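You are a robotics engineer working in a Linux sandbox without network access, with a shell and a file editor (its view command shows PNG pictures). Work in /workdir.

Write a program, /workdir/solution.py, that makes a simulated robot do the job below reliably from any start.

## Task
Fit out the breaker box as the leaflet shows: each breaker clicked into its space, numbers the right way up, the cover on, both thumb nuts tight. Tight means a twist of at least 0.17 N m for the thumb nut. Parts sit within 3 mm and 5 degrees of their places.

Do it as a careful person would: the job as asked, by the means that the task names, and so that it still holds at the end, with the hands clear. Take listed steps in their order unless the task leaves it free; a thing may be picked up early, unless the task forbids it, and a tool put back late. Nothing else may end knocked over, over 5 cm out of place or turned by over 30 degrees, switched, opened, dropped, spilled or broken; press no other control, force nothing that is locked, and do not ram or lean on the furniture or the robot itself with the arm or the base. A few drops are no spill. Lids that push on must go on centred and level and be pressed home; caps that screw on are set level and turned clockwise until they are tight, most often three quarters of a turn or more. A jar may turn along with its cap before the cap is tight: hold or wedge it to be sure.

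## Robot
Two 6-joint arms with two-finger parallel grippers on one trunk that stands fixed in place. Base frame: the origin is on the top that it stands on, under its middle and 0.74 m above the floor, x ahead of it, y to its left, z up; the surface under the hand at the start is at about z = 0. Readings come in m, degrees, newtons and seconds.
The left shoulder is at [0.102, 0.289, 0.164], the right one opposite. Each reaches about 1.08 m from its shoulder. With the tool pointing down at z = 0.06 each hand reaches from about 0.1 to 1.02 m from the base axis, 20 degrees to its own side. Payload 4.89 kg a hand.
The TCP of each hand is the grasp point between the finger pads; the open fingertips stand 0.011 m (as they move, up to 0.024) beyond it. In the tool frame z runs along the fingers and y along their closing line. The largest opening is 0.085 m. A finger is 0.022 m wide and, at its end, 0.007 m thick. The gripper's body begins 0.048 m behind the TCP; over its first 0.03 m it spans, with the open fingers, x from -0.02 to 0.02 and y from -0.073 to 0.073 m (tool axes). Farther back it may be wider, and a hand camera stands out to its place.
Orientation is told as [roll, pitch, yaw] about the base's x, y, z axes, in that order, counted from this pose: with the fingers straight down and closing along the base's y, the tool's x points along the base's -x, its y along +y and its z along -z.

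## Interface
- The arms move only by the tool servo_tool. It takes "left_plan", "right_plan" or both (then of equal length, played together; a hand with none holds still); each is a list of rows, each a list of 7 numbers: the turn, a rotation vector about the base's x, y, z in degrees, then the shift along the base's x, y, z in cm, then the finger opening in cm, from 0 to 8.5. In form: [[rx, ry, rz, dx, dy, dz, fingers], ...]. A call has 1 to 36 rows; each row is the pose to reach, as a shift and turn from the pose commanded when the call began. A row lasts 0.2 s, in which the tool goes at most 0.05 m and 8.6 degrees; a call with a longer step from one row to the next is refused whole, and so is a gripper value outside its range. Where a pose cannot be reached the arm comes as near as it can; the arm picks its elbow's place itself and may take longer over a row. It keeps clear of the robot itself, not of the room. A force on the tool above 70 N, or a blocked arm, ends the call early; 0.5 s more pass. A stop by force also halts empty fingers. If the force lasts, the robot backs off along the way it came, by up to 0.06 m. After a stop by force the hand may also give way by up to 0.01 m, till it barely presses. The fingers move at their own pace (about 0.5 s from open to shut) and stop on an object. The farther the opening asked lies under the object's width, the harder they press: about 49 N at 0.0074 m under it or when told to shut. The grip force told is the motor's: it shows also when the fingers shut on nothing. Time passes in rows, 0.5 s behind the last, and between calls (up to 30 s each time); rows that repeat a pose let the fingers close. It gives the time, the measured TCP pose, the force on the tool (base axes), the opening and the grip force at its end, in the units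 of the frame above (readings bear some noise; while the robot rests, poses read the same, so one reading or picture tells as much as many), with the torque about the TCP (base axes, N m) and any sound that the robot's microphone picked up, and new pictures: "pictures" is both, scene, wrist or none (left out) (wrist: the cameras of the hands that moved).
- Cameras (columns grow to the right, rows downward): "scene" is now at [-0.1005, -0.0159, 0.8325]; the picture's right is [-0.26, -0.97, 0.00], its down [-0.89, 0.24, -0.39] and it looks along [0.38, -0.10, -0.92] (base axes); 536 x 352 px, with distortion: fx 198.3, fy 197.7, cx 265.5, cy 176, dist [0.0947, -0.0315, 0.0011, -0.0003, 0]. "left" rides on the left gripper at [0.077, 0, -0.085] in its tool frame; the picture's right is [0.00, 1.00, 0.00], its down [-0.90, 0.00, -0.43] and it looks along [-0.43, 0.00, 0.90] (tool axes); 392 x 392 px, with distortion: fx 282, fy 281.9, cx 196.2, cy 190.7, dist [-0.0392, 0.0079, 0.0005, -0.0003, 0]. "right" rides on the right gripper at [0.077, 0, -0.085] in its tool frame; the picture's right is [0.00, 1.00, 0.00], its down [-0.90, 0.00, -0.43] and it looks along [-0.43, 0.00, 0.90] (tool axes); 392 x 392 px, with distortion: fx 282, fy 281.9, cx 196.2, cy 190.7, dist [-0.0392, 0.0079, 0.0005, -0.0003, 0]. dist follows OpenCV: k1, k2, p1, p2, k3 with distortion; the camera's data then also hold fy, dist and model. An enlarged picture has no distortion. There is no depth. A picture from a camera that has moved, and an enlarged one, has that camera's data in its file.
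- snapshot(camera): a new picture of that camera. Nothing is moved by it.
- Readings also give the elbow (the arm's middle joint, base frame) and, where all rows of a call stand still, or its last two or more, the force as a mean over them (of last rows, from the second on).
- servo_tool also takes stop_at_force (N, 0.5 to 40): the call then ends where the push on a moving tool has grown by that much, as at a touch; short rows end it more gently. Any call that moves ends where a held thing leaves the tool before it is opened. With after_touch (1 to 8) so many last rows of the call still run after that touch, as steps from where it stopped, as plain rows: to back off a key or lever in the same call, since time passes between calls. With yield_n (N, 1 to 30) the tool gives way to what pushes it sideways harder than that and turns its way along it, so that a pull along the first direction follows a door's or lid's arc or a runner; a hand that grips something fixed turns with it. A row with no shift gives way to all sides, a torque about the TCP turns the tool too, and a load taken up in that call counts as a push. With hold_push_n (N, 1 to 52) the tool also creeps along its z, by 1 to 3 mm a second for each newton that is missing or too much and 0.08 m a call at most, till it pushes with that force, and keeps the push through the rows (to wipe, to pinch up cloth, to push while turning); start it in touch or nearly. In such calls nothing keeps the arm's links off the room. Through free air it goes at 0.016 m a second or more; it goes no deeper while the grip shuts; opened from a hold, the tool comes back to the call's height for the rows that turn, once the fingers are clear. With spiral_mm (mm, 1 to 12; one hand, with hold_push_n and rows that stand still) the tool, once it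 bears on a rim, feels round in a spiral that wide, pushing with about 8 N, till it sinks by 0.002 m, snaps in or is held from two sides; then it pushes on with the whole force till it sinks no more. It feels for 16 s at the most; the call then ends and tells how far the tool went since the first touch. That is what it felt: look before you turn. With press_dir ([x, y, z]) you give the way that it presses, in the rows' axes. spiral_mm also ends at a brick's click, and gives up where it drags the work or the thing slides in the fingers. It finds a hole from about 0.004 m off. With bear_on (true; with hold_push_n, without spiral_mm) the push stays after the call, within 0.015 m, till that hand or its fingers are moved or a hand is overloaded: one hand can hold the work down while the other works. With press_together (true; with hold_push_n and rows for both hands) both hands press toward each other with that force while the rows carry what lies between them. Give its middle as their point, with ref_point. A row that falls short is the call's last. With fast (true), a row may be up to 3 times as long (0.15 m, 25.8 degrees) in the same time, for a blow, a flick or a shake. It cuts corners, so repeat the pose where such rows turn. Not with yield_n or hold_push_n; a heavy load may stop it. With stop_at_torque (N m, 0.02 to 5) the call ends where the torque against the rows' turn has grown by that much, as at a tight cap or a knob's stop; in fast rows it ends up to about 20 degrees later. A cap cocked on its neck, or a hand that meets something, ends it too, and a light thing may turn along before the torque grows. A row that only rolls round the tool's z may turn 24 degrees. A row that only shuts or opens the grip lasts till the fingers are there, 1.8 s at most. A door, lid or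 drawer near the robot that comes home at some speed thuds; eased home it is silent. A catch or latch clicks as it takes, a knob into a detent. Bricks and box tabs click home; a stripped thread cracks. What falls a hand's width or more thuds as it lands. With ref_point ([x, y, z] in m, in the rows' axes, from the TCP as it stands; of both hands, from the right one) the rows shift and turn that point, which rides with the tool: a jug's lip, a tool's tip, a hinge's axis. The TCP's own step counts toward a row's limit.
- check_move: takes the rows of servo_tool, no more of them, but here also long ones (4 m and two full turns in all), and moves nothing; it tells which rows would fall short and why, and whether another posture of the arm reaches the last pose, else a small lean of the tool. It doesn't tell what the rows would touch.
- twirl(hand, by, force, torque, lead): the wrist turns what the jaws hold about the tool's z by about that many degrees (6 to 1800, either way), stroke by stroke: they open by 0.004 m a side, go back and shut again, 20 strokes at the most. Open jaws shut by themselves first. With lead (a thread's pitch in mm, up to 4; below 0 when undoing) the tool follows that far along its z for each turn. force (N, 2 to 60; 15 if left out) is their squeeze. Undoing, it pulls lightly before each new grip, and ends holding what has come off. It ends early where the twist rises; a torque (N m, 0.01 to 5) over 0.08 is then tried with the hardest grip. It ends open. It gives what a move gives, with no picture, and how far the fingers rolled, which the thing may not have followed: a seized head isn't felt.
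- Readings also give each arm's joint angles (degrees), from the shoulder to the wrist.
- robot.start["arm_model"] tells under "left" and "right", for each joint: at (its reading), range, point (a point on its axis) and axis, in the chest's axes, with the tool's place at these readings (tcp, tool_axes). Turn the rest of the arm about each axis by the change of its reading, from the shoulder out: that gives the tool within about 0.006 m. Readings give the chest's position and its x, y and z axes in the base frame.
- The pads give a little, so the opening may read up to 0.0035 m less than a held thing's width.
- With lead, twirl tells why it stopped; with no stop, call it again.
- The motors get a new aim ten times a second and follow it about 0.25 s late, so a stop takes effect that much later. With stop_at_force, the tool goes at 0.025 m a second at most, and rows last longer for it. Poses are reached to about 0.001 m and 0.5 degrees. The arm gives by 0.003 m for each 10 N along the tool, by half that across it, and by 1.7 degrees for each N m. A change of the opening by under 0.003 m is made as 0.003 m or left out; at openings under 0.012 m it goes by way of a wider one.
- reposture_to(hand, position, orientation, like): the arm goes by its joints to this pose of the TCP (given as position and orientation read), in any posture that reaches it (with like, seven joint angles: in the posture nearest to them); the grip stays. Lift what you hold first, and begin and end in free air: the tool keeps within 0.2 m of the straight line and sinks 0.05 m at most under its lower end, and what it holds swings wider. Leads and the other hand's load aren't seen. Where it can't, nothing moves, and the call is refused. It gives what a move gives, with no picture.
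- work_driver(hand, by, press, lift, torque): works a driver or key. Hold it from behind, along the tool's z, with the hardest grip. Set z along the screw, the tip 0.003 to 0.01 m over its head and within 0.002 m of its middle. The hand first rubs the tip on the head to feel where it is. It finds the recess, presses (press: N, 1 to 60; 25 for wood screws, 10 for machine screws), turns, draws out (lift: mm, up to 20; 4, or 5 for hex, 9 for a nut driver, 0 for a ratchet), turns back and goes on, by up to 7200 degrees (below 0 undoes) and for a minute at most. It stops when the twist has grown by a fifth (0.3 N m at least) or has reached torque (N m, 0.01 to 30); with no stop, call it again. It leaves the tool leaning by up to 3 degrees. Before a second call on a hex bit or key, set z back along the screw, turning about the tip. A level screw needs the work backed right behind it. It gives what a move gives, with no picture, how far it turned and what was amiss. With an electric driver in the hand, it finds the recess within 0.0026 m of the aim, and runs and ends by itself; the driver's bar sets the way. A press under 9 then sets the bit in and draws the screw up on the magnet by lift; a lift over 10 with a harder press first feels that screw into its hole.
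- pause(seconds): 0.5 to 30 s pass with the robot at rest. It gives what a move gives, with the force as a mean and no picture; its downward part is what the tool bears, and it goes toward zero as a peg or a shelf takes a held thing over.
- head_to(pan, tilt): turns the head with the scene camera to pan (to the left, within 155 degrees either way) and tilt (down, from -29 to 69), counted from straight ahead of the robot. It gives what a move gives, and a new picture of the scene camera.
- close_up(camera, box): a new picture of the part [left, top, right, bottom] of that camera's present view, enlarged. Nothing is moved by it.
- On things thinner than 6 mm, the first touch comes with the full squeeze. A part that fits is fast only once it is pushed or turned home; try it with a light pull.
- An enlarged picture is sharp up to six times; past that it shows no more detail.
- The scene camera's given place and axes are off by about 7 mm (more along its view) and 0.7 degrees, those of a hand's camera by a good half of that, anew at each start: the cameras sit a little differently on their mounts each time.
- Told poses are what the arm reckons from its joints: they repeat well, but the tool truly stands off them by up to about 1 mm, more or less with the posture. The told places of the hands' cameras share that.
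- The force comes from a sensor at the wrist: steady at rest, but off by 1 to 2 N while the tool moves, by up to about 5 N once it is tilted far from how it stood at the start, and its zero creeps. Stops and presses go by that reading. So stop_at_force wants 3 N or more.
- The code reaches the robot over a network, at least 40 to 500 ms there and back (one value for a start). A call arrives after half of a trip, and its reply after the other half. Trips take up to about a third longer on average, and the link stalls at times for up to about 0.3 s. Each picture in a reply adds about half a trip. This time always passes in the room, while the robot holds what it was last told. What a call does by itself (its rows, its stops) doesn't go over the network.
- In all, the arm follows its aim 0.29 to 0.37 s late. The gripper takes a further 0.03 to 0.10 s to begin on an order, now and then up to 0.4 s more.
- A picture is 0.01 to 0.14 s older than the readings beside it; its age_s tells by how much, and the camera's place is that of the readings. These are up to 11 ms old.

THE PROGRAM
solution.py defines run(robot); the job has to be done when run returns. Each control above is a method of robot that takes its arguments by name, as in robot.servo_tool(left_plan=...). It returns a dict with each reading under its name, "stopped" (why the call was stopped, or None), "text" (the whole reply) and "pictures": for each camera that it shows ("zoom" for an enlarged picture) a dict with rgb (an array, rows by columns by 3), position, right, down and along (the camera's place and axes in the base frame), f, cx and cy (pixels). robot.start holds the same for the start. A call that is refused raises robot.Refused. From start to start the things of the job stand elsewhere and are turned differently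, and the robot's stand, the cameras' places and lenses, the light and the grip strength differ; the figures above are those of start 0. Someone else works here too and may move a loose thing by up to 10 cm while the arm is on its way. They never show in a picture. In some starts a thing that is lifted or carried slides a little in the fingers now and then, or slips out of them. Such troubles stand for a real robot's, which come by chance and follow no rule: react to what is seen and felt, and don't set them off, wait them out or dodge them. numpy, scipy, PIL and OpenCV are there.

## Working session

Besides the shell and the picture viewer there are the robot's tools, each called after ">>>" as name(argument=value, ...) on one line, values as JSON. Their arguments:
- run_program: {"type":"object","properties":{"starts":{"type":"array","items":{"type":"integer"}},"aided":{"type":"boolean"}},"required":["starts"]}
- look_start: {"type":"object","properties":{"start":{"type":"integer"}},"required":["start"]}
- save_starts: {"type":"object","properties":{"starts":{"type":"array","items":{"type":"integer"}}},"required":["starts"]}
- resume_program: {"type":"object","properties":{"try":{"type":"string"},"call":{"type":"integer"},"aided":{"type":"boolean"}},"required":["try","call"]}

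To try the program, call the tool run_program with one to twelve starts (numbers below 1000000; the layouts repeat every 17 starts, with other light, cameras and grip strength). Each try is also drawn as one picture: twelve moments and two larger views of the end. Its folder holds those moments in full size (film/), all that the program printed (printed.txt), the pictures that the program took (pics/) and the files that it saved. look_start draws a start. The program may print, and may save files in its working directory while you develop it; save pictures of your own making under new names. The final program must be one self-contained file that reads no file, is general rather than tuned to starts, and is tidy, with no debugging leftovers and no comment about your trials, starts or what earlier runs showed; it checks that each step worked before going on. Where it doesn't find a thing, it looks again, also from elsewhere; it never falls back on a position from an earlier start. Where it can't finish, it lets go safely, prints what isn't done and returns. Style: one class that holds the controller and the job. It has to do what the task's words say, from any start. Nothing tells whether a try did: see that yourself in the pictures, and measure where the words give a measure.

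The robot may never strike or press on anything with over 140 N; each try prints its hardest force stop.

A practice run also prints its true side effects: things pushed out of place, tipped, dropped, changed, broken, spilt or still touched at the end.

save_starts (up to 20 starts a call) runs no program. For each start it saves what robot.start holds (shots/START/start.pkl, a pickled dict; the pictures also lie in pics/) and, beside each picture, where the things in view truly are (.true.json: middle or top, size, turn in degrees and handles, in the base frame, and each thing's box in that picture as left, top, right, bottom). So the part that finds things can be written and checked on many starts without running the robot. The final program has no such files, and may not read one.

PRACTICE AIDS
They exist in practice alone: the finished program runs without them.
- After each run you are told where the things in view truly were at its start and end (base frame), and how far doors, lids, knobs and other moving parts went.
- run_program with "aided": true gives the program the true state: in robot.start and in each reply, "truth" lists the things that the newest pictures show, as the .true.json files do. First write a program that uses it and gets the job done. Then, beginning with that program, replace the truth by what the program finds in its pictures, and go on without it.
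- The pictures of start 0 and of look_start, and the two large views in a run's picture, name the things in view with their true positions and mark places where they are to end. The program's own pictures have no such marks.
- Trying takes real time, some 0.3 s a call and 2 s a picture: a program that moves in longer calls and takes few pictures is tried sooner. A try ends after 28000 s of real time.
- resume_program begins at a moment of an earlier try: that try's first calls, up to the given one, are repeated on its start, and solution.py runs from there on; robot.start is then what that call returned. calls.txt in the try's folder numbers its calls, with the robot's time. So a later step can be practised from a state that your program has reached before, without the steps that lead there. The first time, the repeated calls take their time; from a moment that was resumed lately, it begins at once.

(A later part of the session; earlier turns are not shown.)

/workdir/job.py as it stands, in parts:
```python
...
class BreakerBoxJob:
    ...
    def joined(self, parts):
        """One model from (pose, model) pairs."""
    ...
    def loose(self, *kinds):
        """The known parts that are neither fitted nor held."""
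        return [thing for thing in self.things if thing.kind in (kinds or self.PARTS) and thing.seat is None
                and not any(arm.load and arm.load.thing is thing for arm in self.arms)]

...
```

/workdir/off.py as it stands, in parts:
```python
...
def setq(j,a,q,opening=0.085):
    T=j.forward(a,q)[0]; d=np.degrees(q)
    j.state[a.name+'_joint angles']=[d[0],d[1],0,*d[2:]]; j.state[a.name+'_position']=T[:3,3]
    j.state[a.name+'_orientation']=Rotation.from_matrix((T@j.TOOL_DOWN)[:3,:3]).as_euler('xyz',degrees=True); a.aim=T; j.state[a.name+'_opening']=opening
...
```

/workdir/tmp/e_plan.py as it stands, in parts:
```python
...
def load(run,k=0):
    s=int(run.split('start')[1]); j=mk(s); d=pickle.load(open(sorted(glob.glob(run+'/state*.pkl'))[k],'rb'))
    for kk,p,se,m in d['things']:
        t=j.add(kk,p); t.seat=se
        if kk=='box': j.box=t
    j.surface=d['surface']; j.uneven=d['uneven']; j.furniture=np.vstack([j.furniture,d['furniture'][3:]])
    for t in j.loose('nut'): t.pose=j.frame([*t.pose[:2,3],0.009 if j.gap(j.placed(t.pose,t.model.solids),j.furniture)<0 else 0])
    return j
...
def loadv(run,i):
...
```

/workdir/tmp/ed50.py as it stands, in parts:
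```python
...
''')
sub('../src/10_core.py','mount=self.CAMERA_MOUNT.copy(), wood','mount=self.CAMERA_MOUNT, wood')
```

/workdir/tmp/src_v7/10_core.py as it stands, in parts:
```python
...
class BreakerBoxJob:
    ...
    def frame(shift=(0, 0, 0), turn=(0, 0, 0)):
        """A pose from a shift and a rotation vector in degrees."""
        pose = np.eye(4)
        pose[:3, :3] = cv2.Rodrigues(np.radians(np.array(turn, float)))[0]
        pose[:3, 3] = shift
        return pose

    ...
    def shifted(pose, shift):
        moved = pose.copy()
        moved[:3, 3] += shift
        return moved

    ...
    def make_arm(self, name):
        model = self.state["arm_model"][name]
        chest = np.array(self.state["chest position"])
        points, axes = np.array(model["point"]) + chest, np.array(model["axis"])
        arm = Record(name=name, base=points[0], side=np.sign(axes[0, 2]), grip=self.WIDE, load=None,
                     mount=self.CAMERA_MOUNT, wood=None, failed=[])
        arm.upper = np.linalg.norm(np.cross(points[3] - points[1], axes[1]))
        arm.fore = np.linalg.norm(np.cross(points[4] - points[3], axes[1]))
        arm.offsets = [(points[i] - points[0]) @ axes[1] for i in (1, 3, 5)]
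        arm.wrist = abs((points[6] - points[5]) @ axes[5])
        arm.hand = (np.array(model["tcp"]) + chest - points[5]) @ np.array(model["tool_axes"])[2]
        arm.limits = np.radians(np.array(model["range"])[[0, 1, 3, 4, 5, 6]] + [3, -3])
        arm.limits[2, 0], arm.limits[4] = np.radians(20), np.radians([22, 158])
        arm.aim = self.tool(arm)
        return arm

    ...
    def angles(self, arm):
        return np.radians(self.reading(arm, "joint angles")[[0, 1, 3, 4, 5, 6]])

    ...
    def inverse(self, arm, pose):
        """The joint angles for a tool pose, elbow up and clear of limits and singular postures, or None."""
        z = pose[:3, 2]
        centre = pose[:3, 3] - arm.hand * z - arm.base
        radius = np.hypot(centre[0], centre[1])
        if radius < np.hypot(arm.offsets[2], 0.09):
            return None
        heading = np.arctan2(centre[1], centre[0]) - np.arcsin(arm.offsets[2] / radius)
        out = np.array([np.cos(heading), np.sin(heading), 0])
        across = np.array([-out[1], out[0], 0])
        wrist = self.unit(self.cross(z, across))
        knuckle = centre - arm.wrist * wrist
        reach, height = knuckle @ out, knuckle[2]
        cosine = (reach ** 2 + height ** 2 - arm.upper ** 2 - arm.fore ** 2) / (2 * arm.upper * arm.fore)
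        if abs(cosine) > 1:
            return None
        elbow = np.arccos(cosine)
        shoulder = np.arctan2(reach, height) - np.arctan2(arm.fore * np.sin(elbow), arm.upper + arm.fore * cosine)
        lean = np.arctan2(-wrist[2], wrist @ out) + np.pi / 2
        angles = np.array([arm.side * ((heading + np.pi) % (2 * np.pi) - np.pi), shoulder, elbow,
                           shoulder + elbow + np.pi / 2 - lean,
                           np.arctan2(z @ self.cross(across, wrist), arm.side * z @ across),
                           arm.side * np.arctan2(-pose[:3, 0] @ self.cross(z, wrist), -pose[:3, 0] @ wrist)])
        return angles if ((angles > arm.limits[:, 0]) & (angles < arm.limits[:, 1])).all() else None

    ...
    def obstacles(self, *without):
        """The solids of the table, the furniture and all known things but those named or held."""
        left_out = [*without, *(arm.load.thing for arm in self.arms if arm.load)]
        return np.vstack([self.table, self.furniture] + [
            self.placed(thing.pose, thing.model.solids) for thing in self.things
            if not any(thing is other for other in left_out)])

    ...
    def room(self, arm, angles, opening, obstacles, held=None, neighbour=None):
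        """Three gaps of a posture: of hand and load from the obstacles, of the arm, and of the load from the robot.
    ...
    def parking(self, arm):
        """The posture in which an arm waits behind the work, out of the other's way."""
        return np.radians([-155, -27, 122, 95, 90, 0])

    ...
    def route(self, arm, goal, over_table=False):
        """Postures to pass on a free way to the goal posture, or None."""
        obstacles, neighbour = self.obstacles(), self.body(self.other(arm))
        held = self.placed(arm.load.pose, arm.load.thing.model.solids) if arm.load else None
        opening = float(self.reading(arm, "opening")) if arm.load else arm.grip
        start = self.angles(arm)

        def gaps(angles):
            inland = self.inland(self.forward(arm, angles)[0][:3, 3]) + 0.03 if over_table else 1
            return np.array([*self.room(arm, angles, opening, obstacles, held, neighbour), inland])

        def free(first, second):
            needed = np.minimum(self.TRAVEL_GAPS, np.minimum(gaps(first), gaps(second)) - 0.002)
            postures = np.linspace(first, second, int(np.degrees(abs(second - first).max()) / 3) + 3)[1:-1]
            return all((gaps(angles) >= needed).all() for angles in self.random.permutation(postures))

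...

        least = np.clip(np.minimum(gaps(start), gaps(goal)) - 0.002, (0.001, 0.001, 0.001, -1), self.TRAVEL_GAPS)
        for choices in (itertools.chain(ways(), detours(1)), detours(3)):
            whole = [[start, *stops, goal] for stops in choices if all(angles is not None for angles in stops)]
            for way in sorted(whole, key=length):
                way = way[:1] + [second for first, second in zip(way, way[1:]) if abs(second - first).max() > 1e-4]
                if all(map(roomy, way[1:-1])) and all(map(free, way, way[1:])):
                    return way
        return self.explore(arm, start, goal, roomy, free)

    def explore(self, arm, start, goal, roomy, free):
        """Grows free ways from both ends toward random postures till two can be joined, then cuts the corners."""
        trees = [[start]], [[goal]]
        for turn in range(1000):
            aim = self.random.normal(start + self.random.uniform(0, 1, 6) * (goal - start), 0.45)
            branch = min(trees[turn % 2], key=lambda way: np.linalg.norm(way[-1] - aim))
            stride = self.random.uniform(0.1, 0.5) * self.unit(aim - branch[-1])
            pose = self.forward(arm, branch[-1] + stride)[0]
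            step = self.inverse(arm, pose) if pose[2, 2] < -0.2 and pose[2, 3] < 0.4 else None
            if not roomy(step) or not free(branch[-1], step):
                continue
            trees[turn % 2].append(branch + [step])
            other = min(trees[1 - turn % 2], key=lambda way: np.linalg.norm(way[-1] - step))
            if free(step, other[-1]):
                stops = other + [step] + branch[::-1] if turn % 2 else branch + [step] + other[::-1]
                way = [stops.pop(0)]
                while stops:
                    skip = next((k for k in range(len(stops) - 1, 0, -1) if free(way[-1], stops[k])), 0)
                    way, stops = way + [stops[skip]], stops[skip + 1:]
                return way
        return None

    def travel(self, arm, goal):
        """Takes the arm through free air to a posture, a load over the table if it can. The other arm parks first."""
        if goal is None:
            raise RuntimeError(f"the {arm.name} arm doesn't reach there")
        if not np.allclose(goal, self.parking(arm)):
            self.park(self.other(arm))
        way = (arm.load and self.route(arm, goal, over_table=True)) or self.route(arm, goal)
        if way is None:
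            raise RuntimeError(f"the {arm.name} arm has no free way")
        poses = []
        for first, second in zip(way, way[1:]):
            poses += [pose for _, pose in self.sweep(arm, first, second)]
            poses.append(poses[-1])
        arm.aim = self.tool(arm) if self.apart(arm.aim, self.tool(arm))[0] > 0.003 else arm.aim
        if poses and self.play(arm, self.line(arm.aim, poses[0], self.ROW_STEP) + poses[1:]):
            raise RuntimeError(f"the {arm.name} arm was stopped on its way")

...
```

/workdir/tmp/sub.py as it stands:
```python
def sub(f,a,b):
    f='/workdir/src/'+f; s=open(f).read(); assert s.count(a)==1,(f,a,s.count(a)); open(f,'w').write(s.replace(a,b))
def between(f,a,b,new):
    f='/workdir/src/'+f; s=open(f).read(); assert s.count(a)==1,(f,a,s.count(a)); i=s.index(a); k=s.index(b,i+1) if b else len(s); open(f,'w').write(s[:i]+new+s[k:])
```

>>> run_program(starts=[310,306,305,311,312,313,314,315,316,317,318,319])

```text
start 310: the program ran to its end; ended at 1374 s after 448 calls; force stops 0; side effects: none; picture: runs/035_start310/film.png
truly, at the start (base frame, m): breaker box middle [0.294, -0.018, 0.034], turned -17.0 degrees; slotted steel cover middle [0.35, -0.355, 0.036], turned -94.0 degrees; ground-fault breaker middle [0.262, 0.184, 0.021], turned 44.0 degrees; single breaker middle [0.426, 0.385, 0.016], turned 35.0 degrees; double breaker middle [0.223, 0.352, 0.034], turned 101.0 degrees; ground-fault breaker middle [0.412, 0.291, 0.018], turned 0.0 degrees; single breaker middle [0.34, 0.174, 0.044], turned -90.0 degrees; single breaker middle [0.23, 0.242, 0.044], turned -90.0 degrees; ground-fault breaker middle [0.417, 0.214, 0.018], turned 0.0 degrees; thumb nut middle [0.153, -0.281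, 0.008], turned 57.0 degrees; thumb nut middle [0.197, -0.304, 0.011], turned 21.0 degrees; leaflet middle [0.56, -0.05, 0.133], turned -90.0 degrees; breaker board middle [0.285, 0.26, 0.005], turned -90.0 degrees
truly, at the end (base frame, m): breaker box middle [0.293, -0.018, 0.034], turned -17.0 degrees; slotted steel cover middle [0.293, -0.017, 0.07], turned -17.0 degrees; ground-fault breaker middle [0.379, -0.043, 0.046], turned -17.0 degrees; single breaker middle [0.354, -0.036, 0.046], turned -16.0 degrees; double breaker middle [0.269, -0.01, 0.046], turned -17.0 degrees; ground-fault breaker middle [0.208, 0.008, 0.046], turned -17.0 degrees; single breaker middle [0.33, -0.028, 0.046], turned -17.0 degrees; single breaker middle [0.233, 0.001, 0.046], turned -17.0 degrees; ground-fault breaker middle [0.306, -0.021, 0.046], turned -17.0 degrees; thumb nut middle [0.313, 0.048, 0.067], turned 82.0 degrees; thumb nut middle [0.274, -0.083, 0.067], turned -17.0 degrees
Done: the breakers have clicked in, the cover is on and both nuts are tight.

start 306: the program ran to its end; ended at 1289 s after 430 calls; force stops 0; side effects: none; picture: runs/035_start306/film.png
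truly, at the start (base frame, m): breaker box middle [0.256, -0.09, 0.034], turned -87.0 degrees; slotted steel cover middle [0.298, -0.455, 0.036], turned -95.0 degrees; ground-fault breaker middle [0.156, 0.144, 0.044], turned -93.0 degrees; single breaker middle [0.343, 0.349, 0.017], turned 55.0 degrees; double breaker middle [0.156, 0.287, 0.034], turned 166.0 degrees; ground-fault breaker middle [0.285, 0.269, 0.021], turned 39.0 degrees; single breaker middle [0.341, 0.132, 0.018], turned -3.0 degrees; single breaker middle [0.132, 0.212, 0.021], turned 140.0 degrees; ground-fault breaker middle [0.269, 0.189, 0.044], turned -93.0 degrees; thumb nut middle [0.122, -0.283, 0.008], turned 161.0 degrees; leaflet middle [0.51, -0.1, 0.133], turned -90.0 degrees
truly, at the end (base frame, m): breaker box middle [0.256, -0.089, 0.034], turned -86.0 degrees; slotted steel cover middle [0.255, -0.089, 0.07], turned -87.0 degrees; ground-fault breaker middle [0.257, -0.102, 0.046], turned -86.0 degrees; single breaker middle [0.26, -0.152, 0.046], turned -86.0 degrees; double breaker middle [0.254, -0.064, 0.046], turned -87.0 degrees; ground-fault breaker middle [0.261, -0.178, 0.046], turned -87.0 degrees; single breaker middle [0.258, -0.127, 0.046], turned -86.0 degrees; single breaker middle [0.252, -0.026, 0.046], turned -87.0 degrees; ground-fault breaker middle [0.25, 0.0, 0.046], turned -87.0 degrees; thumb nut middle [0.324, -0.085, 0.067], turned 173.0 degrees; thumb nut middle [0.188, -0.093, 0.067], turned 152.0 degrees
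[83 225s] the right arm has no free way
Done: the breakers have clicked in, the cover is on and both nuts are tight.

start 305: the program ran to its end; ended at 1641 s after 570 calls; force stops 0; side effects: none; picture: runs/035_start305/film.png
truly, at the start (base frame, m): breaker box middle [0.304, -0.029, 0.034], turned -105.0 degrees; slotted steel cover middle [0.347, -0.369, 0.036], turned -92.0 degrees; ground-fault breaker middle [0.225, 0.163, 0.044], turned -88.0 degrees; single breaker middle [0.332, 0.367, 0.019], turned 92.0 degrees; double breaker middle [0.149, 0.295, 0.03], turned -178.0 degrees; ground-fault breaker middle [0.295, 0.286, 0.021], turned 144.0 degrees; single breaker middle [0.41, 0.17, 0.018], turned 2.0 degrees; single breaker middle [0.222, 0.225, 0.044], turned -88.0 degrees; ground-fault breaker middle [0.333, 0.218, 0.044], turned -88.0 degrees; thumb nut middle [0.147, -0.319, 0.008], turned -102.0 degrees; leaflet middle [0.56, -0.05, 0.133], turned -90.0 degrees; breaker board middle [0.277, 0.245, 0.005], turned -88.0 degrees
truly, at the end (base frame, m): breaker box middle [0.305, -0.028, 0.034], turned -104.0 degrees; slotted steel cover middle [0.305, -0.028, 0.07], turned -104.0 degrees; ground-fault breaker middle [0.302, -0.04, 0.046], turned -104.0 degrees; single breaker middle [0.29, -0.09, 0.046], turned -103.0 degrees; double breaker middle [0.311, -0.003, 0.046], turned -104.0 degrees; ground-fault breaker middle [0.284, -0.114, 0.046], turned -104.0 degrees; single breaker middle [0.296, -0.065, 0.046], turned -104.0 degrees; single breaker middle [0.32, 0.034, 0.046], turned -103.0 degrees; ground-fault breaker middle [0.326, 0.058, 0.046], turned -104.0 degrees; thumb nut middle [0.239,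 -0.012, 0.067], turned -12.0 degrees; thumb nut middle [0.371, -0.044, 0.067], turned -60.0 degrees
[413 885s] the nut has slipped out
[459 1165s] the right arm doesn't reach the nut that way
[467 1181s] the right arm doesn't reach the nut that way
[504 1277s] the nut has slipped out
Done: the breakers have clicked in, the cover is on and both nuts are tight.

start 311: the program ran to its end; ended at 1399 s after 445 calls; force stops 0; side effects: none; picture: runs/035_start311/film.png
truly, at the start (base frame, m): breaker box middle [0.306, -0.058, 0.034], turned -122.0 degrees; slotted steel cover middle [0.335, -0.382, 0.036], turned -80.0 degrees; ground-fault breaker middle [0.219, 0.157, 0.021], turned -96.0 degrees; single breaker middle [0.342, 0.373, 0.018], turned 84.0 degrees; ground-fault breaker middle [0.331, 0.277, 0.044], turned -96.0 degrees; single breaker middle [0.343, 0.149, 0.021], turned -110.0 degrees; single breaker middle [0.216, 0.243, 0.044], turned -96.0 degrees; ground-fault breaker middle [0.324, 0.22, 0.044], turned -96.0 degrees; thumb nut middle [0.197, -0.31, 0.017], turned -129.0 degrees; thumb nut middle [0.09, -0.221, 0.008], turned -146.0 degrees; leaflet middle [0.56, -0.05, 0.133], turned -90.0 degrees
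truly, at the end (base frame, m): breaker box middle [0.306, -0.057, 0.034], turned -122.0 degrees; slotted steel cover middle [0.305, -0.057, 0.07], turned -122.0 degrees; ground-fault breaker middle [0.259, -0.133, 0.046], turned -122.0 degrees; single breaker middle [0.272, -0.111, 0.046], turned -122.0 degrees; double breaker middle [0.319, -0.035, 0.046], turned -122.0 degrees; ground-fault breaker middle [0.299, -0.068, 0.046], turned -122.0 degrees; single breaker middle [0.285, -0.089, 0.046], turned -122.0 degrees; single breaker middle [0.339, -0.003, 0.046], turned -122.0 degrees; ground-fault breaker middle [0.352, 0.019, 0.046], turned -122.0 degrees; thumb nut middle [0.248, -0.021, 0.067], turned -89.0 degrees; thumb nut middle [0.363, -0.093, 0.067], turned -163.0 degrees
[51 167s] the left arm doesn't reach the double that way
[59 188s] the left arm doesn't reach the double that way
[83 255s] the right arm has no free way
[85 262s] the right arm has no free way
[85 262s] the right arm has no free way
[85 262s] the right arm has no free way
[85 262s] the right arm has no free way
[85 262s] the right arm has no free way
[85 262s] the right arm has no free way
[85 262s] the right arm has no free way
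Done: the breakers have clicked in, the cover is on and both nuts are tight.

start 312: the program ran to its end; ended at 1537 s after 492 calls; force stops 0; side effects: none; picture: runs/035_start312/film.png
truly, at the start (base frame, m): breaker box middle [0.287, -0.083, 0.034], turned -9.0 degrees; slotted steel cover middle [0.332, -0.356, 0.036], turned -87.0 degrees; ground-fault breaker middle [0.249, 0.133, 0.017], turned -90.0 degrees; single breaker middle [0.347, 0.394, 0.017], turned 90.0 degrees; ground-fault breaker middle [0.426, 0.31, 0.012], turned -39.0 degrees; single breaker middle [0.423, 0.17, 0.013], turned -1.0 degrees; single breaker middle [0.202, 0.256, 0.021], turned -180.0 degrees; ground-fault breaker middle [0.374, 0.219, 0.021], turned 90.0 degrees; thumb nut middle [0.106, -0.271, 0.008], turned 89.0 degrees; leaflet middle [0.56, -0.05, 0.133], turned -90.0 degrees
truly, at the end (base frame, m): breaker box middle [0.286, -0.082, 0.034], turned -9.0 degrees; slotted steel cover middle [0.286, -0.082, 0.07], turned -9.0 degrees; ground-fault breaker middle [0.298, -0.084, 0.046], turned -9.0 degrees; single breaker middle [0.348, -0.092, 0.046], turned -9.0 degrees; double breaker middle [0.261, -0.078, 0.046], turned -9.0 degrees; ground-fault breaker middle [0.198, -0.068, 0.046], turned -9.0 degrees; single breaker middle [0.223, -0.072, 0.046], turned -9.0 degrees; single breaker middle [0.323, -0.088, 0.046], turned -9.0 degrees; ground-fault breaker middle [0.374, -0.096, 0.046], turned -9.0 degrees; thumb nut middle [0.275, -0.149, 0.067], turned 15.0 degrees; thumb nut middle [0.297, -0.015, 0.067], turned 57.0 degrees
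[66 214s] the right arm has no free way
[68 221s] the right arm has no free way
Done: the breakers have clicked in, the cover is on and both nuts are tight.

start 313: the program ran to its end; ended at 1162 s after 417 calls; force stops 0; side effects: none; picture: runs/035_start313/film.png
truly, at the start (base frame, m): breaker box middle [0.266, -0.07, 0.034], turned 31.0 degrees; slotted steel cover middle [0.348, -0.375, 0.036], turned -90.0 degrees; ground-fault breaker middle [0.244, 0.146, 0.018], turned -92.0 degrees; single breaker middle [0.354, 0.375, 0.021], turned 84.0 degrees; ground-fault breaker middle [0.329, 0.303, 0.044], turned -88.0 degrees; single breaker middle [0.351, 0.174, 0.021], turned -44.0 degrees; single breaker middle [0.224, 0.264, 0.021], turned -2.0 degrees; ground-fault breaker middle [0.332, 0.245, 0.044], turned -88.0 degrees; thumb nut middle [0.159, -0.256, 0.008], turned -131.0 degrees; thumb nut middle [0.097, -0.281, 0.008], turned 133.0 degrees; leaflet middle [0.551, 0.014, 0.133], turned -90.0 degrees
truly, at the end (base frame, m): breaker box middle [0.265, -0.07, 0.034], turned 31.0 degrees; slotted steel cover middle [0.266, -0.07, 0.07], turned 31.0 degrees; ground-fault breaker middle [0.341, -0.024, 0.046], turned 31.0 degrees; single breaker middle [0.32, -0.037, 0.046], turned 31.0 degrees; double breaker middle [0.244, -0.083, 0.046], turned 31.0 degrees; ground-fault breaker middle [0.276, -0.063, 0.046], turned 31.0 degrees; single breaker middle [0.298, -0.05, 0.046], turned 31.0 degrees; single breaker middle [0.211, -0.103, 0.046], turned 31.0 degrees; ground-fault breaker middle [0.189, -0.116, 0.046], turned 31.0 degrees; thumb nut middle [0.23, -0.012, 0.067], turned -137.0 degrees; thumb nut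 middle [0.3, -0.128, 0.067], turned 150.0 degrees
[51 146s] the double has been moved
Done: the breakers have clicked in, the cover is on and both nuts are tight.

start 314: the program ran to its end; ended at 1209 s after 420 calls; force stops 0; side effects: none; picture: runs/035_start314/film.png
truly, at the start (base frame, m): breaker box middle [0.248, -0.122, 0.034], turned 113.0 degrees; slotted steel cover middle [0.286, -0.431, 0.036], turned -101.0 degrees; ground-fault breaker middle [0.154, 0.107, 0.044], turned -92.0 degrees; single breaker middle [0.229, 0.305, 0.019], turned 88.0 degrees; ground-fault breaker middle [0.268, 0.211, 0.044], turned -92.0 degrees; single breaker middle [0.329, 0.088, 0.019], turned -2.0 degrees; single breaker middle [0.156, 0.169, 0.044], turned -92.0 degrees; ground-fault breaker middle [0.259, 0.14, 0.021], turned -174.0 degrees; thumb nut middle [0.09, -0.306, 0.008], turned 116.0 degrees; cover board middle [0.257, -0.425, 0.012], turned -101.0 degrees
truly, at the end (base frame, m): breaker box middle [0.248, -0.123, 0.034], turned 113.0 degrees; slotted steel cover middle [0.248, -0.123, 0.07], turned 113.0 degrees; ground-fault breaker middle [0.283, -0.204, 0.046], turned 113.0 degrees; single breaker middle [0.223, -0.064, 0.046], turned 113.0 degrees; double breaker middle [0.258, -0.146, 0.046], turned 113.0 degrees; ground-fault breaker middle [0.243, -0.111, 0.046], turned 113.0 degrees; single breaker middle [0.233, -0.088, 0.046], turned 113.0 degrees; single breaker middle [0.273, -0.181, 0.046], turned 113.0 degrees; ground-fault breaker middle [0.213, -0.041, 0.046], turned 113.0 degrees; thumb nut middle [0.31, -0.096, 0.067], turned 93.0 degrees; thumb nut middle [0.185, -0.149, 0.067], turned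 -17.0 degrees
Done: the breakers have clicked in, the cover is on and both nuts are tight.

start 315: the program ran to its end; ended at 1134 s after 399 calls; force stops 0; side effects: none; picture: runs/035_start315/film.png
truly, at the start (base frame, m): breaker box middle [0.278, -0.032, 0.034], turned -26.0 degrees; slotted steel cover middle [0.325, -0.404, 0.036], turned -93.0 degrees; ground-fault breaker middle [0.244, 0.197, 0.044], turned -85.0 degrees; single breaker middle [0.372, 0.372, 0.021], turned 43.0 degrees; double breaker middle [0.228, 0.338, 0.034], turned 63.0 degrees; ground-fault breaker middle [0.344, 0.315, 0.044], turned -85.0 degrees; single breaker middle [0.432, 0.251, 0.016], turned 5.0 degrees; single breaker middle [0.238, 0.258, 0.044], turned -85.0 degrees; ground-fault breaker middle [0.349, 0.257, 0.044], turned -85.0 degrees; thumb nut middle [0.186, -0.293, 0.017], turned -32.0 degrees; leaflet middle [0.554, -0.073, 0.133], turned -91.0 degrees; breaker board middle [0.292, 0.281, 0.005], turned -85.0 degrees
truly, at the end (base frame, m): breaker box middle [0.277, -0.032, 0.034], turned -26.0 degrees; slotted steel cover middle [0.277, -0.032, 0.07], turned -26.0 degrees; ground-fault breaker middle [0.357, -0.07, 0.046], turned -25.0 degrees; single breaker middle [0.312, -0.048, 0.046], turned -25.0 degrees; double breaker middle [0.254, -0.02, 0.046], turned -26.0 degrees; ground-fault breaker middle [0.197, 0.007, 0.046], turned -26.0 degrees; single breaker middle [0.334, -0.059, 0.046], turned -25.0 degrees; single breaker middle [0.22, -0.004, 0.046], turned -25.0 degrees; ground-fault breaker middle [0.289, -0.037, 0.046], turned -25.0 degrees; thumb nut middle [0.307, 0.03, 0.067], turned -10.0 degrees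; thumb nut middle [0.248, -0.093, 0.067], turned -132.0 degrees
[190 388s] the single has slipped out
Done: the breakers have clicked in, the cover is on and both nuts are tight.

start 316: the program ran to its end; ended at 1272 s after 463 calls; force stops 0; side effects: none; picture: runs/035_start316/film.png
truly, at the start (base frame, m): breaker box middle [0.291, -0.021, 0.034], turned -162.0 degrees; slotted steel cover middle [0.332, -0.284, 0.036], turned -91.0 degrees; ground-fault breaker middle [0.244, 0.175, 0.021], turned -142.0 degrees; single breaker middle [0.33, 0.396, 0.017], turned 90.0 degrees; double breaker middle [0.201, 0.32, 0.034], turned 165.0 degrees; ground-fault breaker middle [0.341, 0.263, 0.021], turned -85.0 degrees; single breaker middle [0.386, 0.166, 0.021], turned -53.0 degrees; single breaker middle [0.23, 0.242, 0.044], turned -90.0 degrees; ground-fault breaker middle [0.418, 0.243, 0.013], turned -3.0 degrees; thumb nut middle [0.114, -0.248, 0.008], turned 177.0 degrees; thumb nut middle [0.051, -0.274, 0.008], turned 3.0 degrees; leaflet middle [0.56, -0.05, 0.133], turned -90.0 degrees; cover board middle [0.302, -0.283, 0.012], turned -91.0 degrees; breaker board middle [0.285, 0.26, 0.005], turned -90.0 degrees
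truly, at the end (base frame, m): breaker box middle [0.29, -0.021, 0.034], turned -162.0 degrees; slotted steel cover middle [0.291, -0.021, 0.07], turned -162.0 degrees; ground-fault breaker middle [0.206, -0.048, 0.046], turned -162.0 degrees; single breaker middle [0.23, -0.04, 0.046], turned -162.0 degrees; double breaker middle [0.314, -0.013, 0.046], turned -162.0 degrees; ground-fault breaker middle [0.375, 0.006, 0.046], turned -162.0 degrees; single breaker middle [0.254, -0.033, 0.046], turned -162.0 degrees; single breaker middle [0.351, -0.002, 0.046], turned -162.0 degrees; ground-fault breaker middle [0.278, -0.025, 0.046], turned -162.0 degrees; thumb nut middle [0.311, -0.086, 0.067], turned -179.0 degrees; thumb nut middle [0.269, 0.044, 0.067], turned 16.0 degrees
Done: the breakers have clicked in, the cover is on and both nuts are tight.

start 317: the program ran to its end; ended at 1273 s after 405 calls; force stops 0; side effects: none; picture: runs/035_start317/film.png
truly, at the start (base frame, m): breaker box middle [0.272, -0.022, 0.034], turned -167.0 degrees; slotted steel cover middle [0.336, -0.356, 0.036], turned -103.0 degrees; ground-fault breaker middle [0.241, 0.187, 0.044], turned -93.0 degrees; single breaker middle [0.409, 0.39, 0.018], turned 87.0 degrees; ground-fault breaker middle [0.357, 0.29, 0.044], turned -93.0 degrees; single breaker middle [0.371, 0.164, 0.021], turned -83.0 degrees; single breaker middle [0.244, 0.249, 0.044], turned -93.0 degrees; ground-fault breaker middle [0.424, 0.217, 0.018], turned -3.0 degrees; thumb nut middle [0.007, -0.266, 0.008], turned -26.0 degrees; cover board middle [0.307, -0.349, 0.012], turned -103.0 degrees
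truly, at the end (base frame, m): breaker box middle [0.271, -0.021, 0.034], turned -167.0 degrees; slotted steel cover middle [0.272, -0.021, 0.07], turned -167.0 degrees; ground-fault breaker middle [0.259, -0.024, 0.046], turned -166.0 degrees; single breaker middle [0.209, -0.036, 0.046], turned -166.0 degrees; double breaker middle [0.296, -0.015, 0.046], turned -167.0 degrees; ground-fault breaker middle [0.358, -0.001, 0.046], turned -166.0 degrees; single breaker middle [0.234, -0.03, 0.046], turned -167.0 degrees; single breaker middle [0.333, -0.007, 0.046], turned -166.0 degrees; ground-fault breaker middle [0.185, -0.042, 0.046], turned -166.0 degrees; thumb nut middle [0.287, -0.088, 0.067], turned -14.0 degrees; thumb nut middle [0.255, 0.045, 0.067], turned -122.0 degrees
[369 1005s] the fingers missed the nut
Done: the breakers have clicked in, the cover is on and both nuts are tight.

start 318: the program ran to its end; ended at 1036 s after 342 calls; force stops 0; side effects: none; picture: runs/035_start318/film.png
truly, at the start (base frame, m): breaker box middle [0.271, -0.056, 0.034], turned 162.0 degrees; slotted steel cover middle [0.324, -0.387, 0.036], turned -83.0 degrees; ground-fault breaker middle [0.239, 0.178, 0.044], turned -84.0 degrees; single breaker middle [0.288, 0.37, 0.021], turned 96.0 degrees; ground-fault breaker middle [0.337, 0.299, 0.044], turned -84.0 degrees; single breaker middle [0.334, 0.166, 0.021], turned -86.0 degrees; single breaker middle [0.233, 0.24, 0.044], turned -84.0 degrees; ground-fault breaker middle [0.343, 0.241, 0.044], turned -84.0 degrees; thumb nut middle [0.15, -0.231, 0.008], turned 57.0 degrees; thumb nut middle [0.044, -0.231, 0.008], turned -119.0 degrees; leaflet middle [0.544, -0.053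, 0.133], turned -90.0 degrees; cover board middle [0.294, -0.391, 0.012], turned -83.0 degrees; breaker board middle [0.286, 0.264, 0.005], turned -84.0 degrees; work light cord middle [0.819, -0.436, 0.052]
truly, at the end (base frame, m): breaker box middle [0.27, -0.055, 0.034], turned 162.0 degrees; slotted steel cover middle [0.271, -0.055, 0.07], turned 163.0 degrees; ground-fault breaker middle [0.258, -0.051, 0.046], turned 162.0 degrees; single breaker middle [0.21, -0.036, 0.046], turned 162.0 degrees; double breaker middle [0.294, -0.063, 0.046], turned 163.0 degrees; ground-fault breaker middle [0.355, -0.082, 0.046], turned 162.0 degrees; single breaker middle [0.234, -0.044, 0.046], turned 163.0 degrees; single breaker middle [0.331, -0.075, 0.046], turned 162.0 degrees; ground-fault breaker middle [0.186, -0.028, 0.046], turned 163.0 degrees; thumb nut middle [0.25, -0.12, 0.067], turned 54.0 degrees; thumb nut middle [0.291, 0.01, 0.067], turned -127.0 degrees
Done: the breakers have clicked in, the cover is on and both nuts are tight.

start 319: the program ran to its end; ended at 1154 s after 361 calls; force stops 0; side effects: none; picture: runs/035_start319/film.png
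truly, at the start (base frame, m): breaker box middle [0.313, 0.043, 0.034], turned 5.0 degrees; slotted steel cover middle [0.343, -0.291, 0.036], turned -91.0 degrees; ground-fault breaker middle [0.23, 0.18, 0.044], turned -90.0 degrees; single breaker middle [0.403, 0.387, 0.018], turned 43.0 degrees; double breaker middle [0.236, 0.393, 0.03], turned 90.0 degrees; ground-fault breaker middle [0.417, 0.271, 0.018], turned 0.0 degrees; single breaker middle [0.34, 0.174, 0.044], turned -90.0 degrees; single breaker middle [0.23, 0.242, 0.044], turned -90.0 degrees; ground-fault breaker middle [0.34, 0.231, 0.044], turned -90.0 degrees; thumb nut middle [0.123, -0.221, 0.008], turned -31.0 degrees; thumb nut middle [0.221, -0.232, 0.017], turned -8.0 degrees; leaflet middle [0.56, -0.05, 0.133], turned -90.0 degrees; breaker board middle [0.285, 0.26, 0.005], turned -90.0 degrees; cover board middle [0.313, -0.29, 0.012], turned -91.0 degrees
truly, at the end (base frame, m): breaker box middle [0.311, 0.043, 0.034], turned 6.0 degrees; slotted steel cover middle [0.311, 0.043, 0.07], turned 6.0 degrees; ground-fault breaker middle [0.324, 0.044, 0.046], turned 5.0 degrees; single breaker middle [0.374, 0.049, 0.046], turned 6.0 degrees; double breaker middle [0.286, 0.041, 0.046], turned 5.0 degrees; ground-fault breaker middle [0.399, 0.052, 0.046], turned 5.0 degrees; single breaker middle [0.349, 0.047, 0.046], turned 5.0 degrees; single breaker middle [0.248, 0.037, 0.046], turned 6.0 degrees; ground-fault breaker middle [0.223, 0.035, 0.046], turned 6.0 degrees; thumb nut middle [0.318, -0.024, 0.067], turned -44.0 degrees; thumb nut middle [0.304, 0.111, 0.067], turned -43.0 degrees
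[136 317s] the ground-fault has been moved
Done: the breakers have clicked in, the cover is on and both nuts are tight.
```

```bash
cd /workdir; cat tmp/lg.sh; for r in 311:76:110 312:58:80 306:76:95; do IFS=: read s a b <<<"$r"; echo == $s; bash tmp/lg.sh 035_start$s $a $b 200; done; cat tmp/e_plan.py | head -40
```

```text
#!/bin/bash
# lg.sh run from to
awk -v a=$2 -v b=$3 '{ if (match($0,/\[[0-9]+ [0-9]+s\]/)) { split(substr($0,RSTART+1,RLENGTH-2),p," "); n=p[1] } if (n>=a && n<=b) print }' runs/$1/log.txt | grep -v "^  File\|^    [a-z^~]\|^Traceback\|^Runtime\|^ *\^\|^ *~\|^$" | cut -c1-${4:-260}
== 311
      * [81 251s] servo_tool right p [503.6, 355.6, 29.5] F [0.4, 0.2, -0.5] T [-0.02, 0.02, 0.0] open 76.0 ["stopped in row 9 (right hand): the force on the tool changed by as much as was asked; the 
[83 255s] plan left double@[500.0, 361.9, 23.9] tilt 90 w76 lean 45 to [500.0, 362.0] lean 45 up 1 cpu 0.6
[83 255s] MISHAP the right arm has no free way  v 28 lost None
[85 262s] plan left double@[500.0, 361.9, 23.9] tilt 90 w76 lean 45 to [500.0, 362.0] lean 45 up 1 cpu 0.6
[85 262s] MISHAP the right arm has no free way  v 28 lost None
[85 262s] plan left double@[500.0, 361.9, 23.9] tilt 90 w76 lean 45 to [500.0, 362.0] lean 45 up 1 cpu 0.6
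[85 262s] MISHAP the right arm has no free way  v 28 lost None
[85 262s] plan left double@[500.0, 361.9, 23.9] tilt 90 w76 lean 45 to [500.0, 362.0] lean 45 up 1 cpu 0.5
[85 262s] MISHAP the right arm has no free way  v 28 lost None
[85 262s] plan left double@[500.0, 361.9, 23.9] tilt 90 w76 lean 45 to [500.0, 362.0] lean 45 up 1 cpu 0.6
[85 262s] MISHAP the right arm has no free way  v 28 lost None
[85 262s] plan left double@[500.0, 361.9, 23.9] tilt 90 w76 lean 45 to [500.0, 362.0] lean 45 up 1 cpu 0.8
[85 262s] MISHAP the right arm has no free way  v 28 lost None
[85 262s] plan left double@[500.0, 361.9, 23.9] tilt 90 w76 lean 45 to [500.0, 362.0] lean 45 up 1 cpu 0.5
[85 262s] MISHAP the right arm has no free way  v 28 lost None
[85 262s] plan left double@[500.0, 361.9, 23.9] tilt 90 w76 lean 45 to [500.0, 362.0] lean 45 up 1 cpu 0.9
[85 262s] MISHAP the right arm has no free way  v 28 lost None
[85 262s] plan left double@[500.0, 361.9, 23.9] tilt 90 w76 lean 45 to [500.0, 362.0] lean 45 up 1 cpu 0.9
   refit double@[500.1, 361.3, 25.1] tilt 90 True 0.92/226 0.93/225 0.86/228 v [29, 30] moved 1.4
[92 305s] plan left double@[500.1, 361.3, 25.1] tilt 90 w76 lean 45 to [500.0, 362.0] lean 45 up 1 cpu 0.8
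   hover 0.90/97 v 31
   grip v32 0.99/58 marks 58 change [0.1, 0.0, -0.0] [-0.0, -0.0, 0.0] open 76.0
   load v33 0.98/58 change [-0.0, -0.0, 0.1] [-0.0, -0.0, 0.0] vs ideal [0.1, 0.0, 0.2] [-0.0, -0.1, 0.0] open 76.0
      * [105 334s] servo_tool left p [499.5, 360.5, 32.8] F [1.2, 0.4, -1.5] T [-0.13, 0.18, 0.08] open 76.0 ["stopped in row 9 (left hand): the force on the tool changed by as much as was asked; the 
[107 337s] plan left double@[500.1, 361.6, 34.8] tilt 0 w44 lean 0 SEAT cpu 0.0
   refit double@[499.9, 361.4, 34.5] tilt 0 True 0.93/403 0.93/404 0.71/404 v [34, 35] moved 0.4
== 312
      * [64 210s] servo_tool right p [541.3, 355.3, 31.2] F [-0.8, 0.5, -1.3] T [-0.01, -0.08, -0.02] open 75.9 ["stopped in row 10 (right hand): the force on the tool changed by as much as was asked;
[66 214s] plan left double@[550.2, 355.4, 25.3] tilt 90 w76 lean 45 to [550.0, 355.0] lean 45 up 1 cpu 0.5
[66 214s] MISHAP the right arm has no free way  v 24 lost None
[68 221s] plan left double@[550.2, 355.4, 25.3] tilt 90 w76 lean 45 to [550.0, 355.0] lean 45 up 1 cpu 0.5
[68 221s] MISHAP the right arm has no free way  v 24 lost None
[68 221s] plan left double@[550.2, 355.4, 25.3] tilt 90 w76 lean 45 to [550.0, 355.0] lean 45 up 1 cpu 0.4
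   refit double@[550.6, 355.3, 25.1] tilt 90 True 0.93/222 0.91/214 0.87/214 v [25, 26] moved 0.4
   refit ground-fault@[426.5, 310.4, 12.4] tilt 90 None 0.90/120 v [25, 26] moved 0.0
[74 251s] plan left double@[550.6, 355.3, 25.1] tilt 90 w76 lean 45 to [550.0, 355.0] lean 45 up 1 cpu 0.7
   hover 0.95/99 v 27
   grip v28 1.00/56 marks 55 change [-0.5, 0.1, -0.1] [-0.0, 0.0, 0.0] open 75.9
   load v29 1.00/55 change [-0.2, -0.0, 0.1] [0.0, -0.2, 0.0] vs ideal [-0.9, 0.0, 0.1] [-0.0, -0.2, 0.0] open 75.9
== 306
      * [81 222s] servo_tool right p [459.0, 423.9, 30.6] F [0.7, -0.5, -1.4] T [0.03, 0.06, 0.03] open 75.9 ["stopped in row 9 (right hand): the force on the tool changed by as much as was asked; the
[83 225s] plan left double@[459.0, 434.0, 25.1] tilt 90 w76 lean 45 to [539.0, 414.0] lean 45 up 1 cpu 0.9
[83 225s] MISHAP the right arm has no free way  v 29 lost None
[85 234s] plan left double@[459.0, 434.0, 25.1] tilt 90 w76 lean 45 to [539.0, 414.0] lean 45 up 1 cpu 0.6
   refit single@[478.1, 312.9, 36.2] tilt 3 True 0.87/152 0.86/154 0.89/130 v [30, 31] moved 3.0
   refit single@[342.9, 348.2, 17.0] tilt 96 None 0.72/113 v [30, 31] moved 0.0
   refit double@[459.2, 433.1, 25.1] tilt 90 True 0.94/193 0.93/195 0.86/192 v [30, 31] moved 0.9
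[91 259s] plan left double@[459.2, 433.1, 25.1] tilt 90 w76 lean 45 to [539.0, 414.0] lean 45 up 1 cpu 0.7
   hover 0.93/97 v 32
   grip v33 0.98/54 marks 54 change [-0.6, -0.1, -0.1] [-0.0, 0.0, -0.0] open 75.9
   load v34 1.00/54 change [0.2, 0.0, 0.1] [-0.0, 0.4, 0.0] vs ideal [-0.7, -0.1, 0.1] [-0.0, 0.4, 0.0] open 75.9
import sys; sys.path.insert(0,'/workdir')
from off import *
def load(run,k=0):
    s=int(run.split('start')[1]); j=mk(s); d=pickle.load(open(sorted(glob.glob(run+'/state*.pkl'))[k],'rb'))
    for kk,p,se,m in d['things']:
        t=j.add(kk,p); t.seat=se
        if kk=='box': j.box=t
    j.surface=d['surface']; j.uneven=d['uneven']; j.furniture=np.vstack([j.furniture,d['furniture'][3:]])
    for t in j.loose('nut'): t.pose=j.frame([*t.pose[:2,3],0.009 if j.gap(j.placed(t.pose,t.model.solids),j.furniture)<0 else 0])
    return j
def simulate(j,tag,steps=None):
    out=[]
    for name,kind,seats in steps or j.steps():
        for n in range(8):
            t0=time.time(); m=j.plan(j.loose(kind),seats)
            if m is None: out.append('NONE:'+kind+str([ (j.middle(t)*1000).round(0) for t in j.loose(kind)])); print(tag,' '.join(out)); return
            a,t=m.arm,m.thing; T=t.pose@m.grasp.pose; w=j.access(a,t,t.pose,m.grasp,j.obstacles(t)); bad=''
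            setq(j,j.other(a),j.parking(a)); a.grip=w.opening
            if not j.route(a,w.hover): bad+='!hover'
            setq(j,a,w.above,m.grasp.width); a.load=Record(thing=t,pose=np.linalg.inv(m.grasp.pose))
            dest=m.place if m.seat is None else j.box.pose@m.seat
            q=j.inverse(a,j.shifted(dest@m.grasp.pose,(0,0,0.08 if kind in j.BREAKERS and m.seat is not None else 0.04 if kind!='nut' else 0.03)))
            t1=time.time(); way=j.route(a,q,True) if q is not None else None
            if not way and q is not None: bad+="!over"; way=j.route(a,q)
            if time.time()-t1>5: bad+="r%.0fs"%(time.time()-t1)
            if not way: bad+='!carry'
            else:
                top=max(p[2,3] for u,v in zip(way,way[1:]) for _,p in j.sweep(a,u,v)) if len(way)>1 else 0
                if top>0.2: bad+='^%.0f'%(top*1000)
            setq(j,a,q); a.load=None; t.pose=dest; t.moved=True
            lean=lambda T:np.degrees(np.arccos(min(1,-T[2,2])))
            out.append(a.name[0].upper()+t.kind[0]+('*' if m.seat is not None else '(w%.0f %.0f>%.0f%s@%.0f,%.0f)'%(m.grasp.width*1000,lean(T),lean(dest@m.grasp.pose),'' if dest[2,2]>.9 else ' lie',*dest[:2,3]*1000))+bad+('[%.0fs]'%(time.time()-t0) if time.time()-t0>5 else ''))
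            if m.seat is not None: t.seat=m.seat; break
    print(tag,' '.join(out),flush=True)
if __name__=='__main__':
    for run in sys.argv[1:]: simulate(load(run),run[5:])
def loadv(run,i):
    s=int(run.split('start')[1]); j=load(run,0); d=pickle.load(open(run+'/v%03d.pkl'%i,'rb')); j.things=[]
    st=pickle.load(open(sorted(glob.glob(run+'/state*.pkl'))[0],'rb'))
    for c,m,w in zip((*j.arms,j.head),st['mounts'],st['wood']): c.mount=m; c.wood=w
```

```bash
cd /workdir/tmp; sed -n 40,60p e_plan.py; cat > ed51.py <<'E'
from sub import *
f='../src/10_core.py'
sub(f,"wood=None, failed=[])","wood=None, failed=[], trail=[])")
sub(f,'''        return self.explore(arm, start, goal, roomy, free)

    def explore(self, arm, start, goal, roomy, free):
        """Grows free ways from both ends toward random postures till two can be joined, then cuts the corners."""
''','''        back = [start, *filter(roomy, arm.trail[::-1]), goal]
        return self.shortened(back, free) or self.explore(arm, start, goal, roomy, free)

    @staticmethod
    def shortened(stops, free):
        """A free way along some postures that leaves out as many as it can, or None."""
        way, stops = stops[:1], stops[1:]
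        while stops:
            skip = next((k for k in reversed(range(len(stops))) if free(way[-1], stops[k])), None)
            if skip is None:
                return None
            way, stops = way + [stops[skip]], stops[skip + 1:]
        return way

    def explore(self, arm, start, goal, roomy, free):
        """Grows free ways from both ends toward random postures till two can be joined."""
''')
between(f,'''                way = [stops.pop(0)]''','''        return None

    def travel''','''                return self.shortened(stops, free)
''')
sub(f,'''        """Postures to pass on a free way to the goal posture, or None."""
''','''        """Postures to pass on a free way to the goal posture, or None. Out of a tight spot it may lead back."""
''')
sub(f,'''        poses = []
        for first, second in zip(way, way[1:]):''','''        poses, arm.trail = [], (arm.trail + way)[-50:]
        for first, second in zip(way, way[1:]):''')
E
python ed51.py; cd ..; python build.py; bash tmp/lg.sh 035_start311 44 82 170; cat > tmp/q6.py <<'E'
from e_plan import *
for run,first,last in (('runs/035_start311',24,28),('runs/035_start312',20,24),('runs/035_start306',25,29)):
  for seed in range(3):
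    j=loadv(run,last); j.random=np.random.default_rng(seed); a=j.arms[1]; t0=time.process_time(); out=[]
    D=[pickle.load(open(run+'/v%03d.pkl'%i,'rb')) for i in range(first,last+1)]; D=[d for d in D if d['camera']=='right']
    a.grip=0.085; dbl=j.loose('double')[0]
    for d in D[:-2]:
        q=j.inverse(a,d['holder']); w=j.route(a,q); out.append(w and len(w))
        a.trail+=w or []; setq(j,a,q)
    P=D[-1]['loads'][0][2]; setq(j,a,j.inverse(a,j.shifted(D[-2]['holder'],(0,0,0.06))),0.076); a.load=Record(thing=dbl,pose=P)
    q=j.inverse(a,D[-1]['holder']); w=j.route(a,q,True) or j.route(a,q); out.append(w and len(w)); a.trail+=w or []
    a.load=None; T=j.shifted(D[-1]['holder'],(0,0,-0.04)); dbl.pose=T@P; a.grip=0.084
    setq(j,a,j.inverse(a,T@j.frame((0,0,-0.06))))
    ex=j.explore; used=[]; j.explore=lambda *x:(used.append(1),ex(*x))[1]
    t1=time.process_time(); w=j.route(a,j.parking(a)); print(run,out,'park',w and len(w),'explore' if used else '', 'cpu %.0f %.0f'%(t1-t0,time.process_time()-t1),flush=True)
    if seed==0: print('  gaps',j.room(a,j.angles(a),a.grip,j.obstacles()))
E
PYTHONPATH=$PYTHONPATH:/workdir/tmp OMP_NUM_THREADS=1 python tmp/q6.py
```

```text
    for c,m,w in zip((*j.arms,j.head),st['mounts'],st['wood']): c.mount=m; c.wood=w
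    j.head.pose=st['head']
    for kk,p,se in d['things']:
        t=j.add(kk,p); t.seat=se
        if kk=='box': j.box=t
    return j
def why(j,arm,thing,pose,grasp,obstacles):
    tool=pose@grasp.pose
    if tool[2,2]>-0.35: return 'up'
    poses=[tool@j.frame((0,0,-b)) for b in (0,0.02,j.HOVER)]
    P=[j.inverse(arm,s) for s in poses+[j.shifted(tool,(0,0,j.HOVER))]]
    if any(a is None for a in P): return 'ik'
    nb=j.parked_body(j.other(arm)); R=np.array([j.room(arm,a,min(0.085,grasp.width+0.008),obstacles,neighbour=nb) for a in P])
    return 'hand %.0f own %.0f'%tuple(R.min(0)[:2]*1000)
1866 lines
[44 139s] detect  7 v [16, 17, 18, 19] ['single@[215.8, 242.9, 43.0] tilt 0', 'ground-fault@[324.1, 220.1, 43.1] tilt 0', 'ground-fault@[330.4, 277.8, 42.9] tilt 0', 'dou
[44 139s] === install double [-25.4, 0.0, 11.0] real 369
[44 139s] plan left double@[182.6, 348.4, 32.5] tilt 90 w76 lean 22 to [530.0, 345.0] lean 23 up 0 cpu 1.2
   refit single@[216.6, 242.5, 42.5] tilt 0 True 0.91/189 0.92/190 0.68/194 v [20, 21] moved 1.0
   refit double@[184.0, 347.8, 33.7] tilt 90 True 0.78/349 0.78/349 0.84/353 v [20, 21] moved 1.9
[48 158s] plan left double@[184.0, 347.8, 33.7] tilt 90 w76 lean 22 to [530.0, 345.0] lean 23 up 0 cpu 1.2
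      * [51 167s] check_move left p [216.9, 350.4, 93.3] F [-1.2, -0.8, 0.2] T [0.1, -0.17, -0.02] open 85.2 ["left hand would fall short: row 4, 5 (row 4: the arm would 
[51 167s] MISHAP the left arm doesn't reach the double that way  v 21 lost None
[53 171s] plan left double@[184.0, 347.8, 33.7] tilt 90 w44 lean 30 to [530.0, 345.0] lean 30 up 0 cpu 1.7
   refit single@[216.1, 242.8, 42.7] tilt 0 True 0.86/213 0.87/217 0.73/204 v [22, 23] moved 0.5
   refit double@[183.7, 348.0, 33.3] tilt 90 True 0.91/334 0.92/337 0.88/337 v [22, 23] moved 0.6
[57 181s] plan left double@[183.7, 348.0, 33.3] tilt 90 w44 lean 30 to [530.0, 345.0] lean 30 up 0 cpu 1.5
      * [59 188s] check_move left p [203.2, 348.7, 96.1] F [-0.4, -1.1, -0.4] T [0.15, -0.02, -0.07] open 60.5 ["left hand would fall short: row 4, 5, 6 (row 4: the arm w
[59 188s] MISHAP the left arm doesn't reach the double that way  v 23 lost None
[61 192s] plan right double@[183.7, 348.0, 33.3] tilt 90 w76 lean 0 to [517.0, 332.0] lean 0 up 0 cpu 1.4
   refit single@[215.8, 242.1, 42.4] tilt 0 True 0.90/278 0.91/278 0.73/274 v [24, 25] moved 0.8
   refit double@[183.9, 347.6, 32.7] tilt 90 True 0.95/254 0.95/253 0.93/253 v [24, 25] moved 0.7
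[67 220s] plan right double@[183.9, 347.6, 32.7] tilt 90 w76 lean 0 to [517.0, 332.0] lean 0 up 0 cpu 1.1
   hover 0.97/130 v 26
   grip v27 0.97/78 marks 77 change [-0.0, -0.0, 0.1] [-0.0, -0.0, 0.0] open 76.0
   load v28 1.00/77 change [0.1, -0.0, -0.1] [0.0, -0.1, 0.0] vs ideal [0.2, -0.0, 0.2] [0.0, -0.2, 0.0] open 76.0
      * [81 251s] servo_tool right p [503.6, 355.6, 29.5] F [0.4, 0.2, -0.5] T [-0.02, 0.02, 0.0] open 76.0 ["stopped in row 9 (right hand): the force on the tool changed
runs/035_start311 [4, 2, 2, 2] park 4  cpu 4 1
  gaps (np.float64(0.02947144601039267), 0.019999999999999997, 0.04)
runs/035_start311 [4, 2, 2, 2] park 4  cpu 3 1
runs/035_start311 [3, 2, 2, 2] park 4  cpu 3 1
runs/035_start312 [4, 2, 2, 2] park 4  cpu 4 1
  gaps (np.float64(0.0252459342045568), 0.019999999999999997, 0.04)
runs/035_start312 [4, 2, 2, 2] park 4  cpu 3 1
runs/035_start312 [3, 2, 2, 2] park 4  cpu 3 2
runs/035_start306 [4, 2, 2, 2] park 4  cpu 2 1
  gaps (np.float64(0.024852496491050854), 0.019999999999999997, 0.04)
runs/035_start306 [3, 2, 2, 2] park 4  cpu 3 1
runs/035_start306 [4, 2, 2, 2] park 4  cpu 1 1
```

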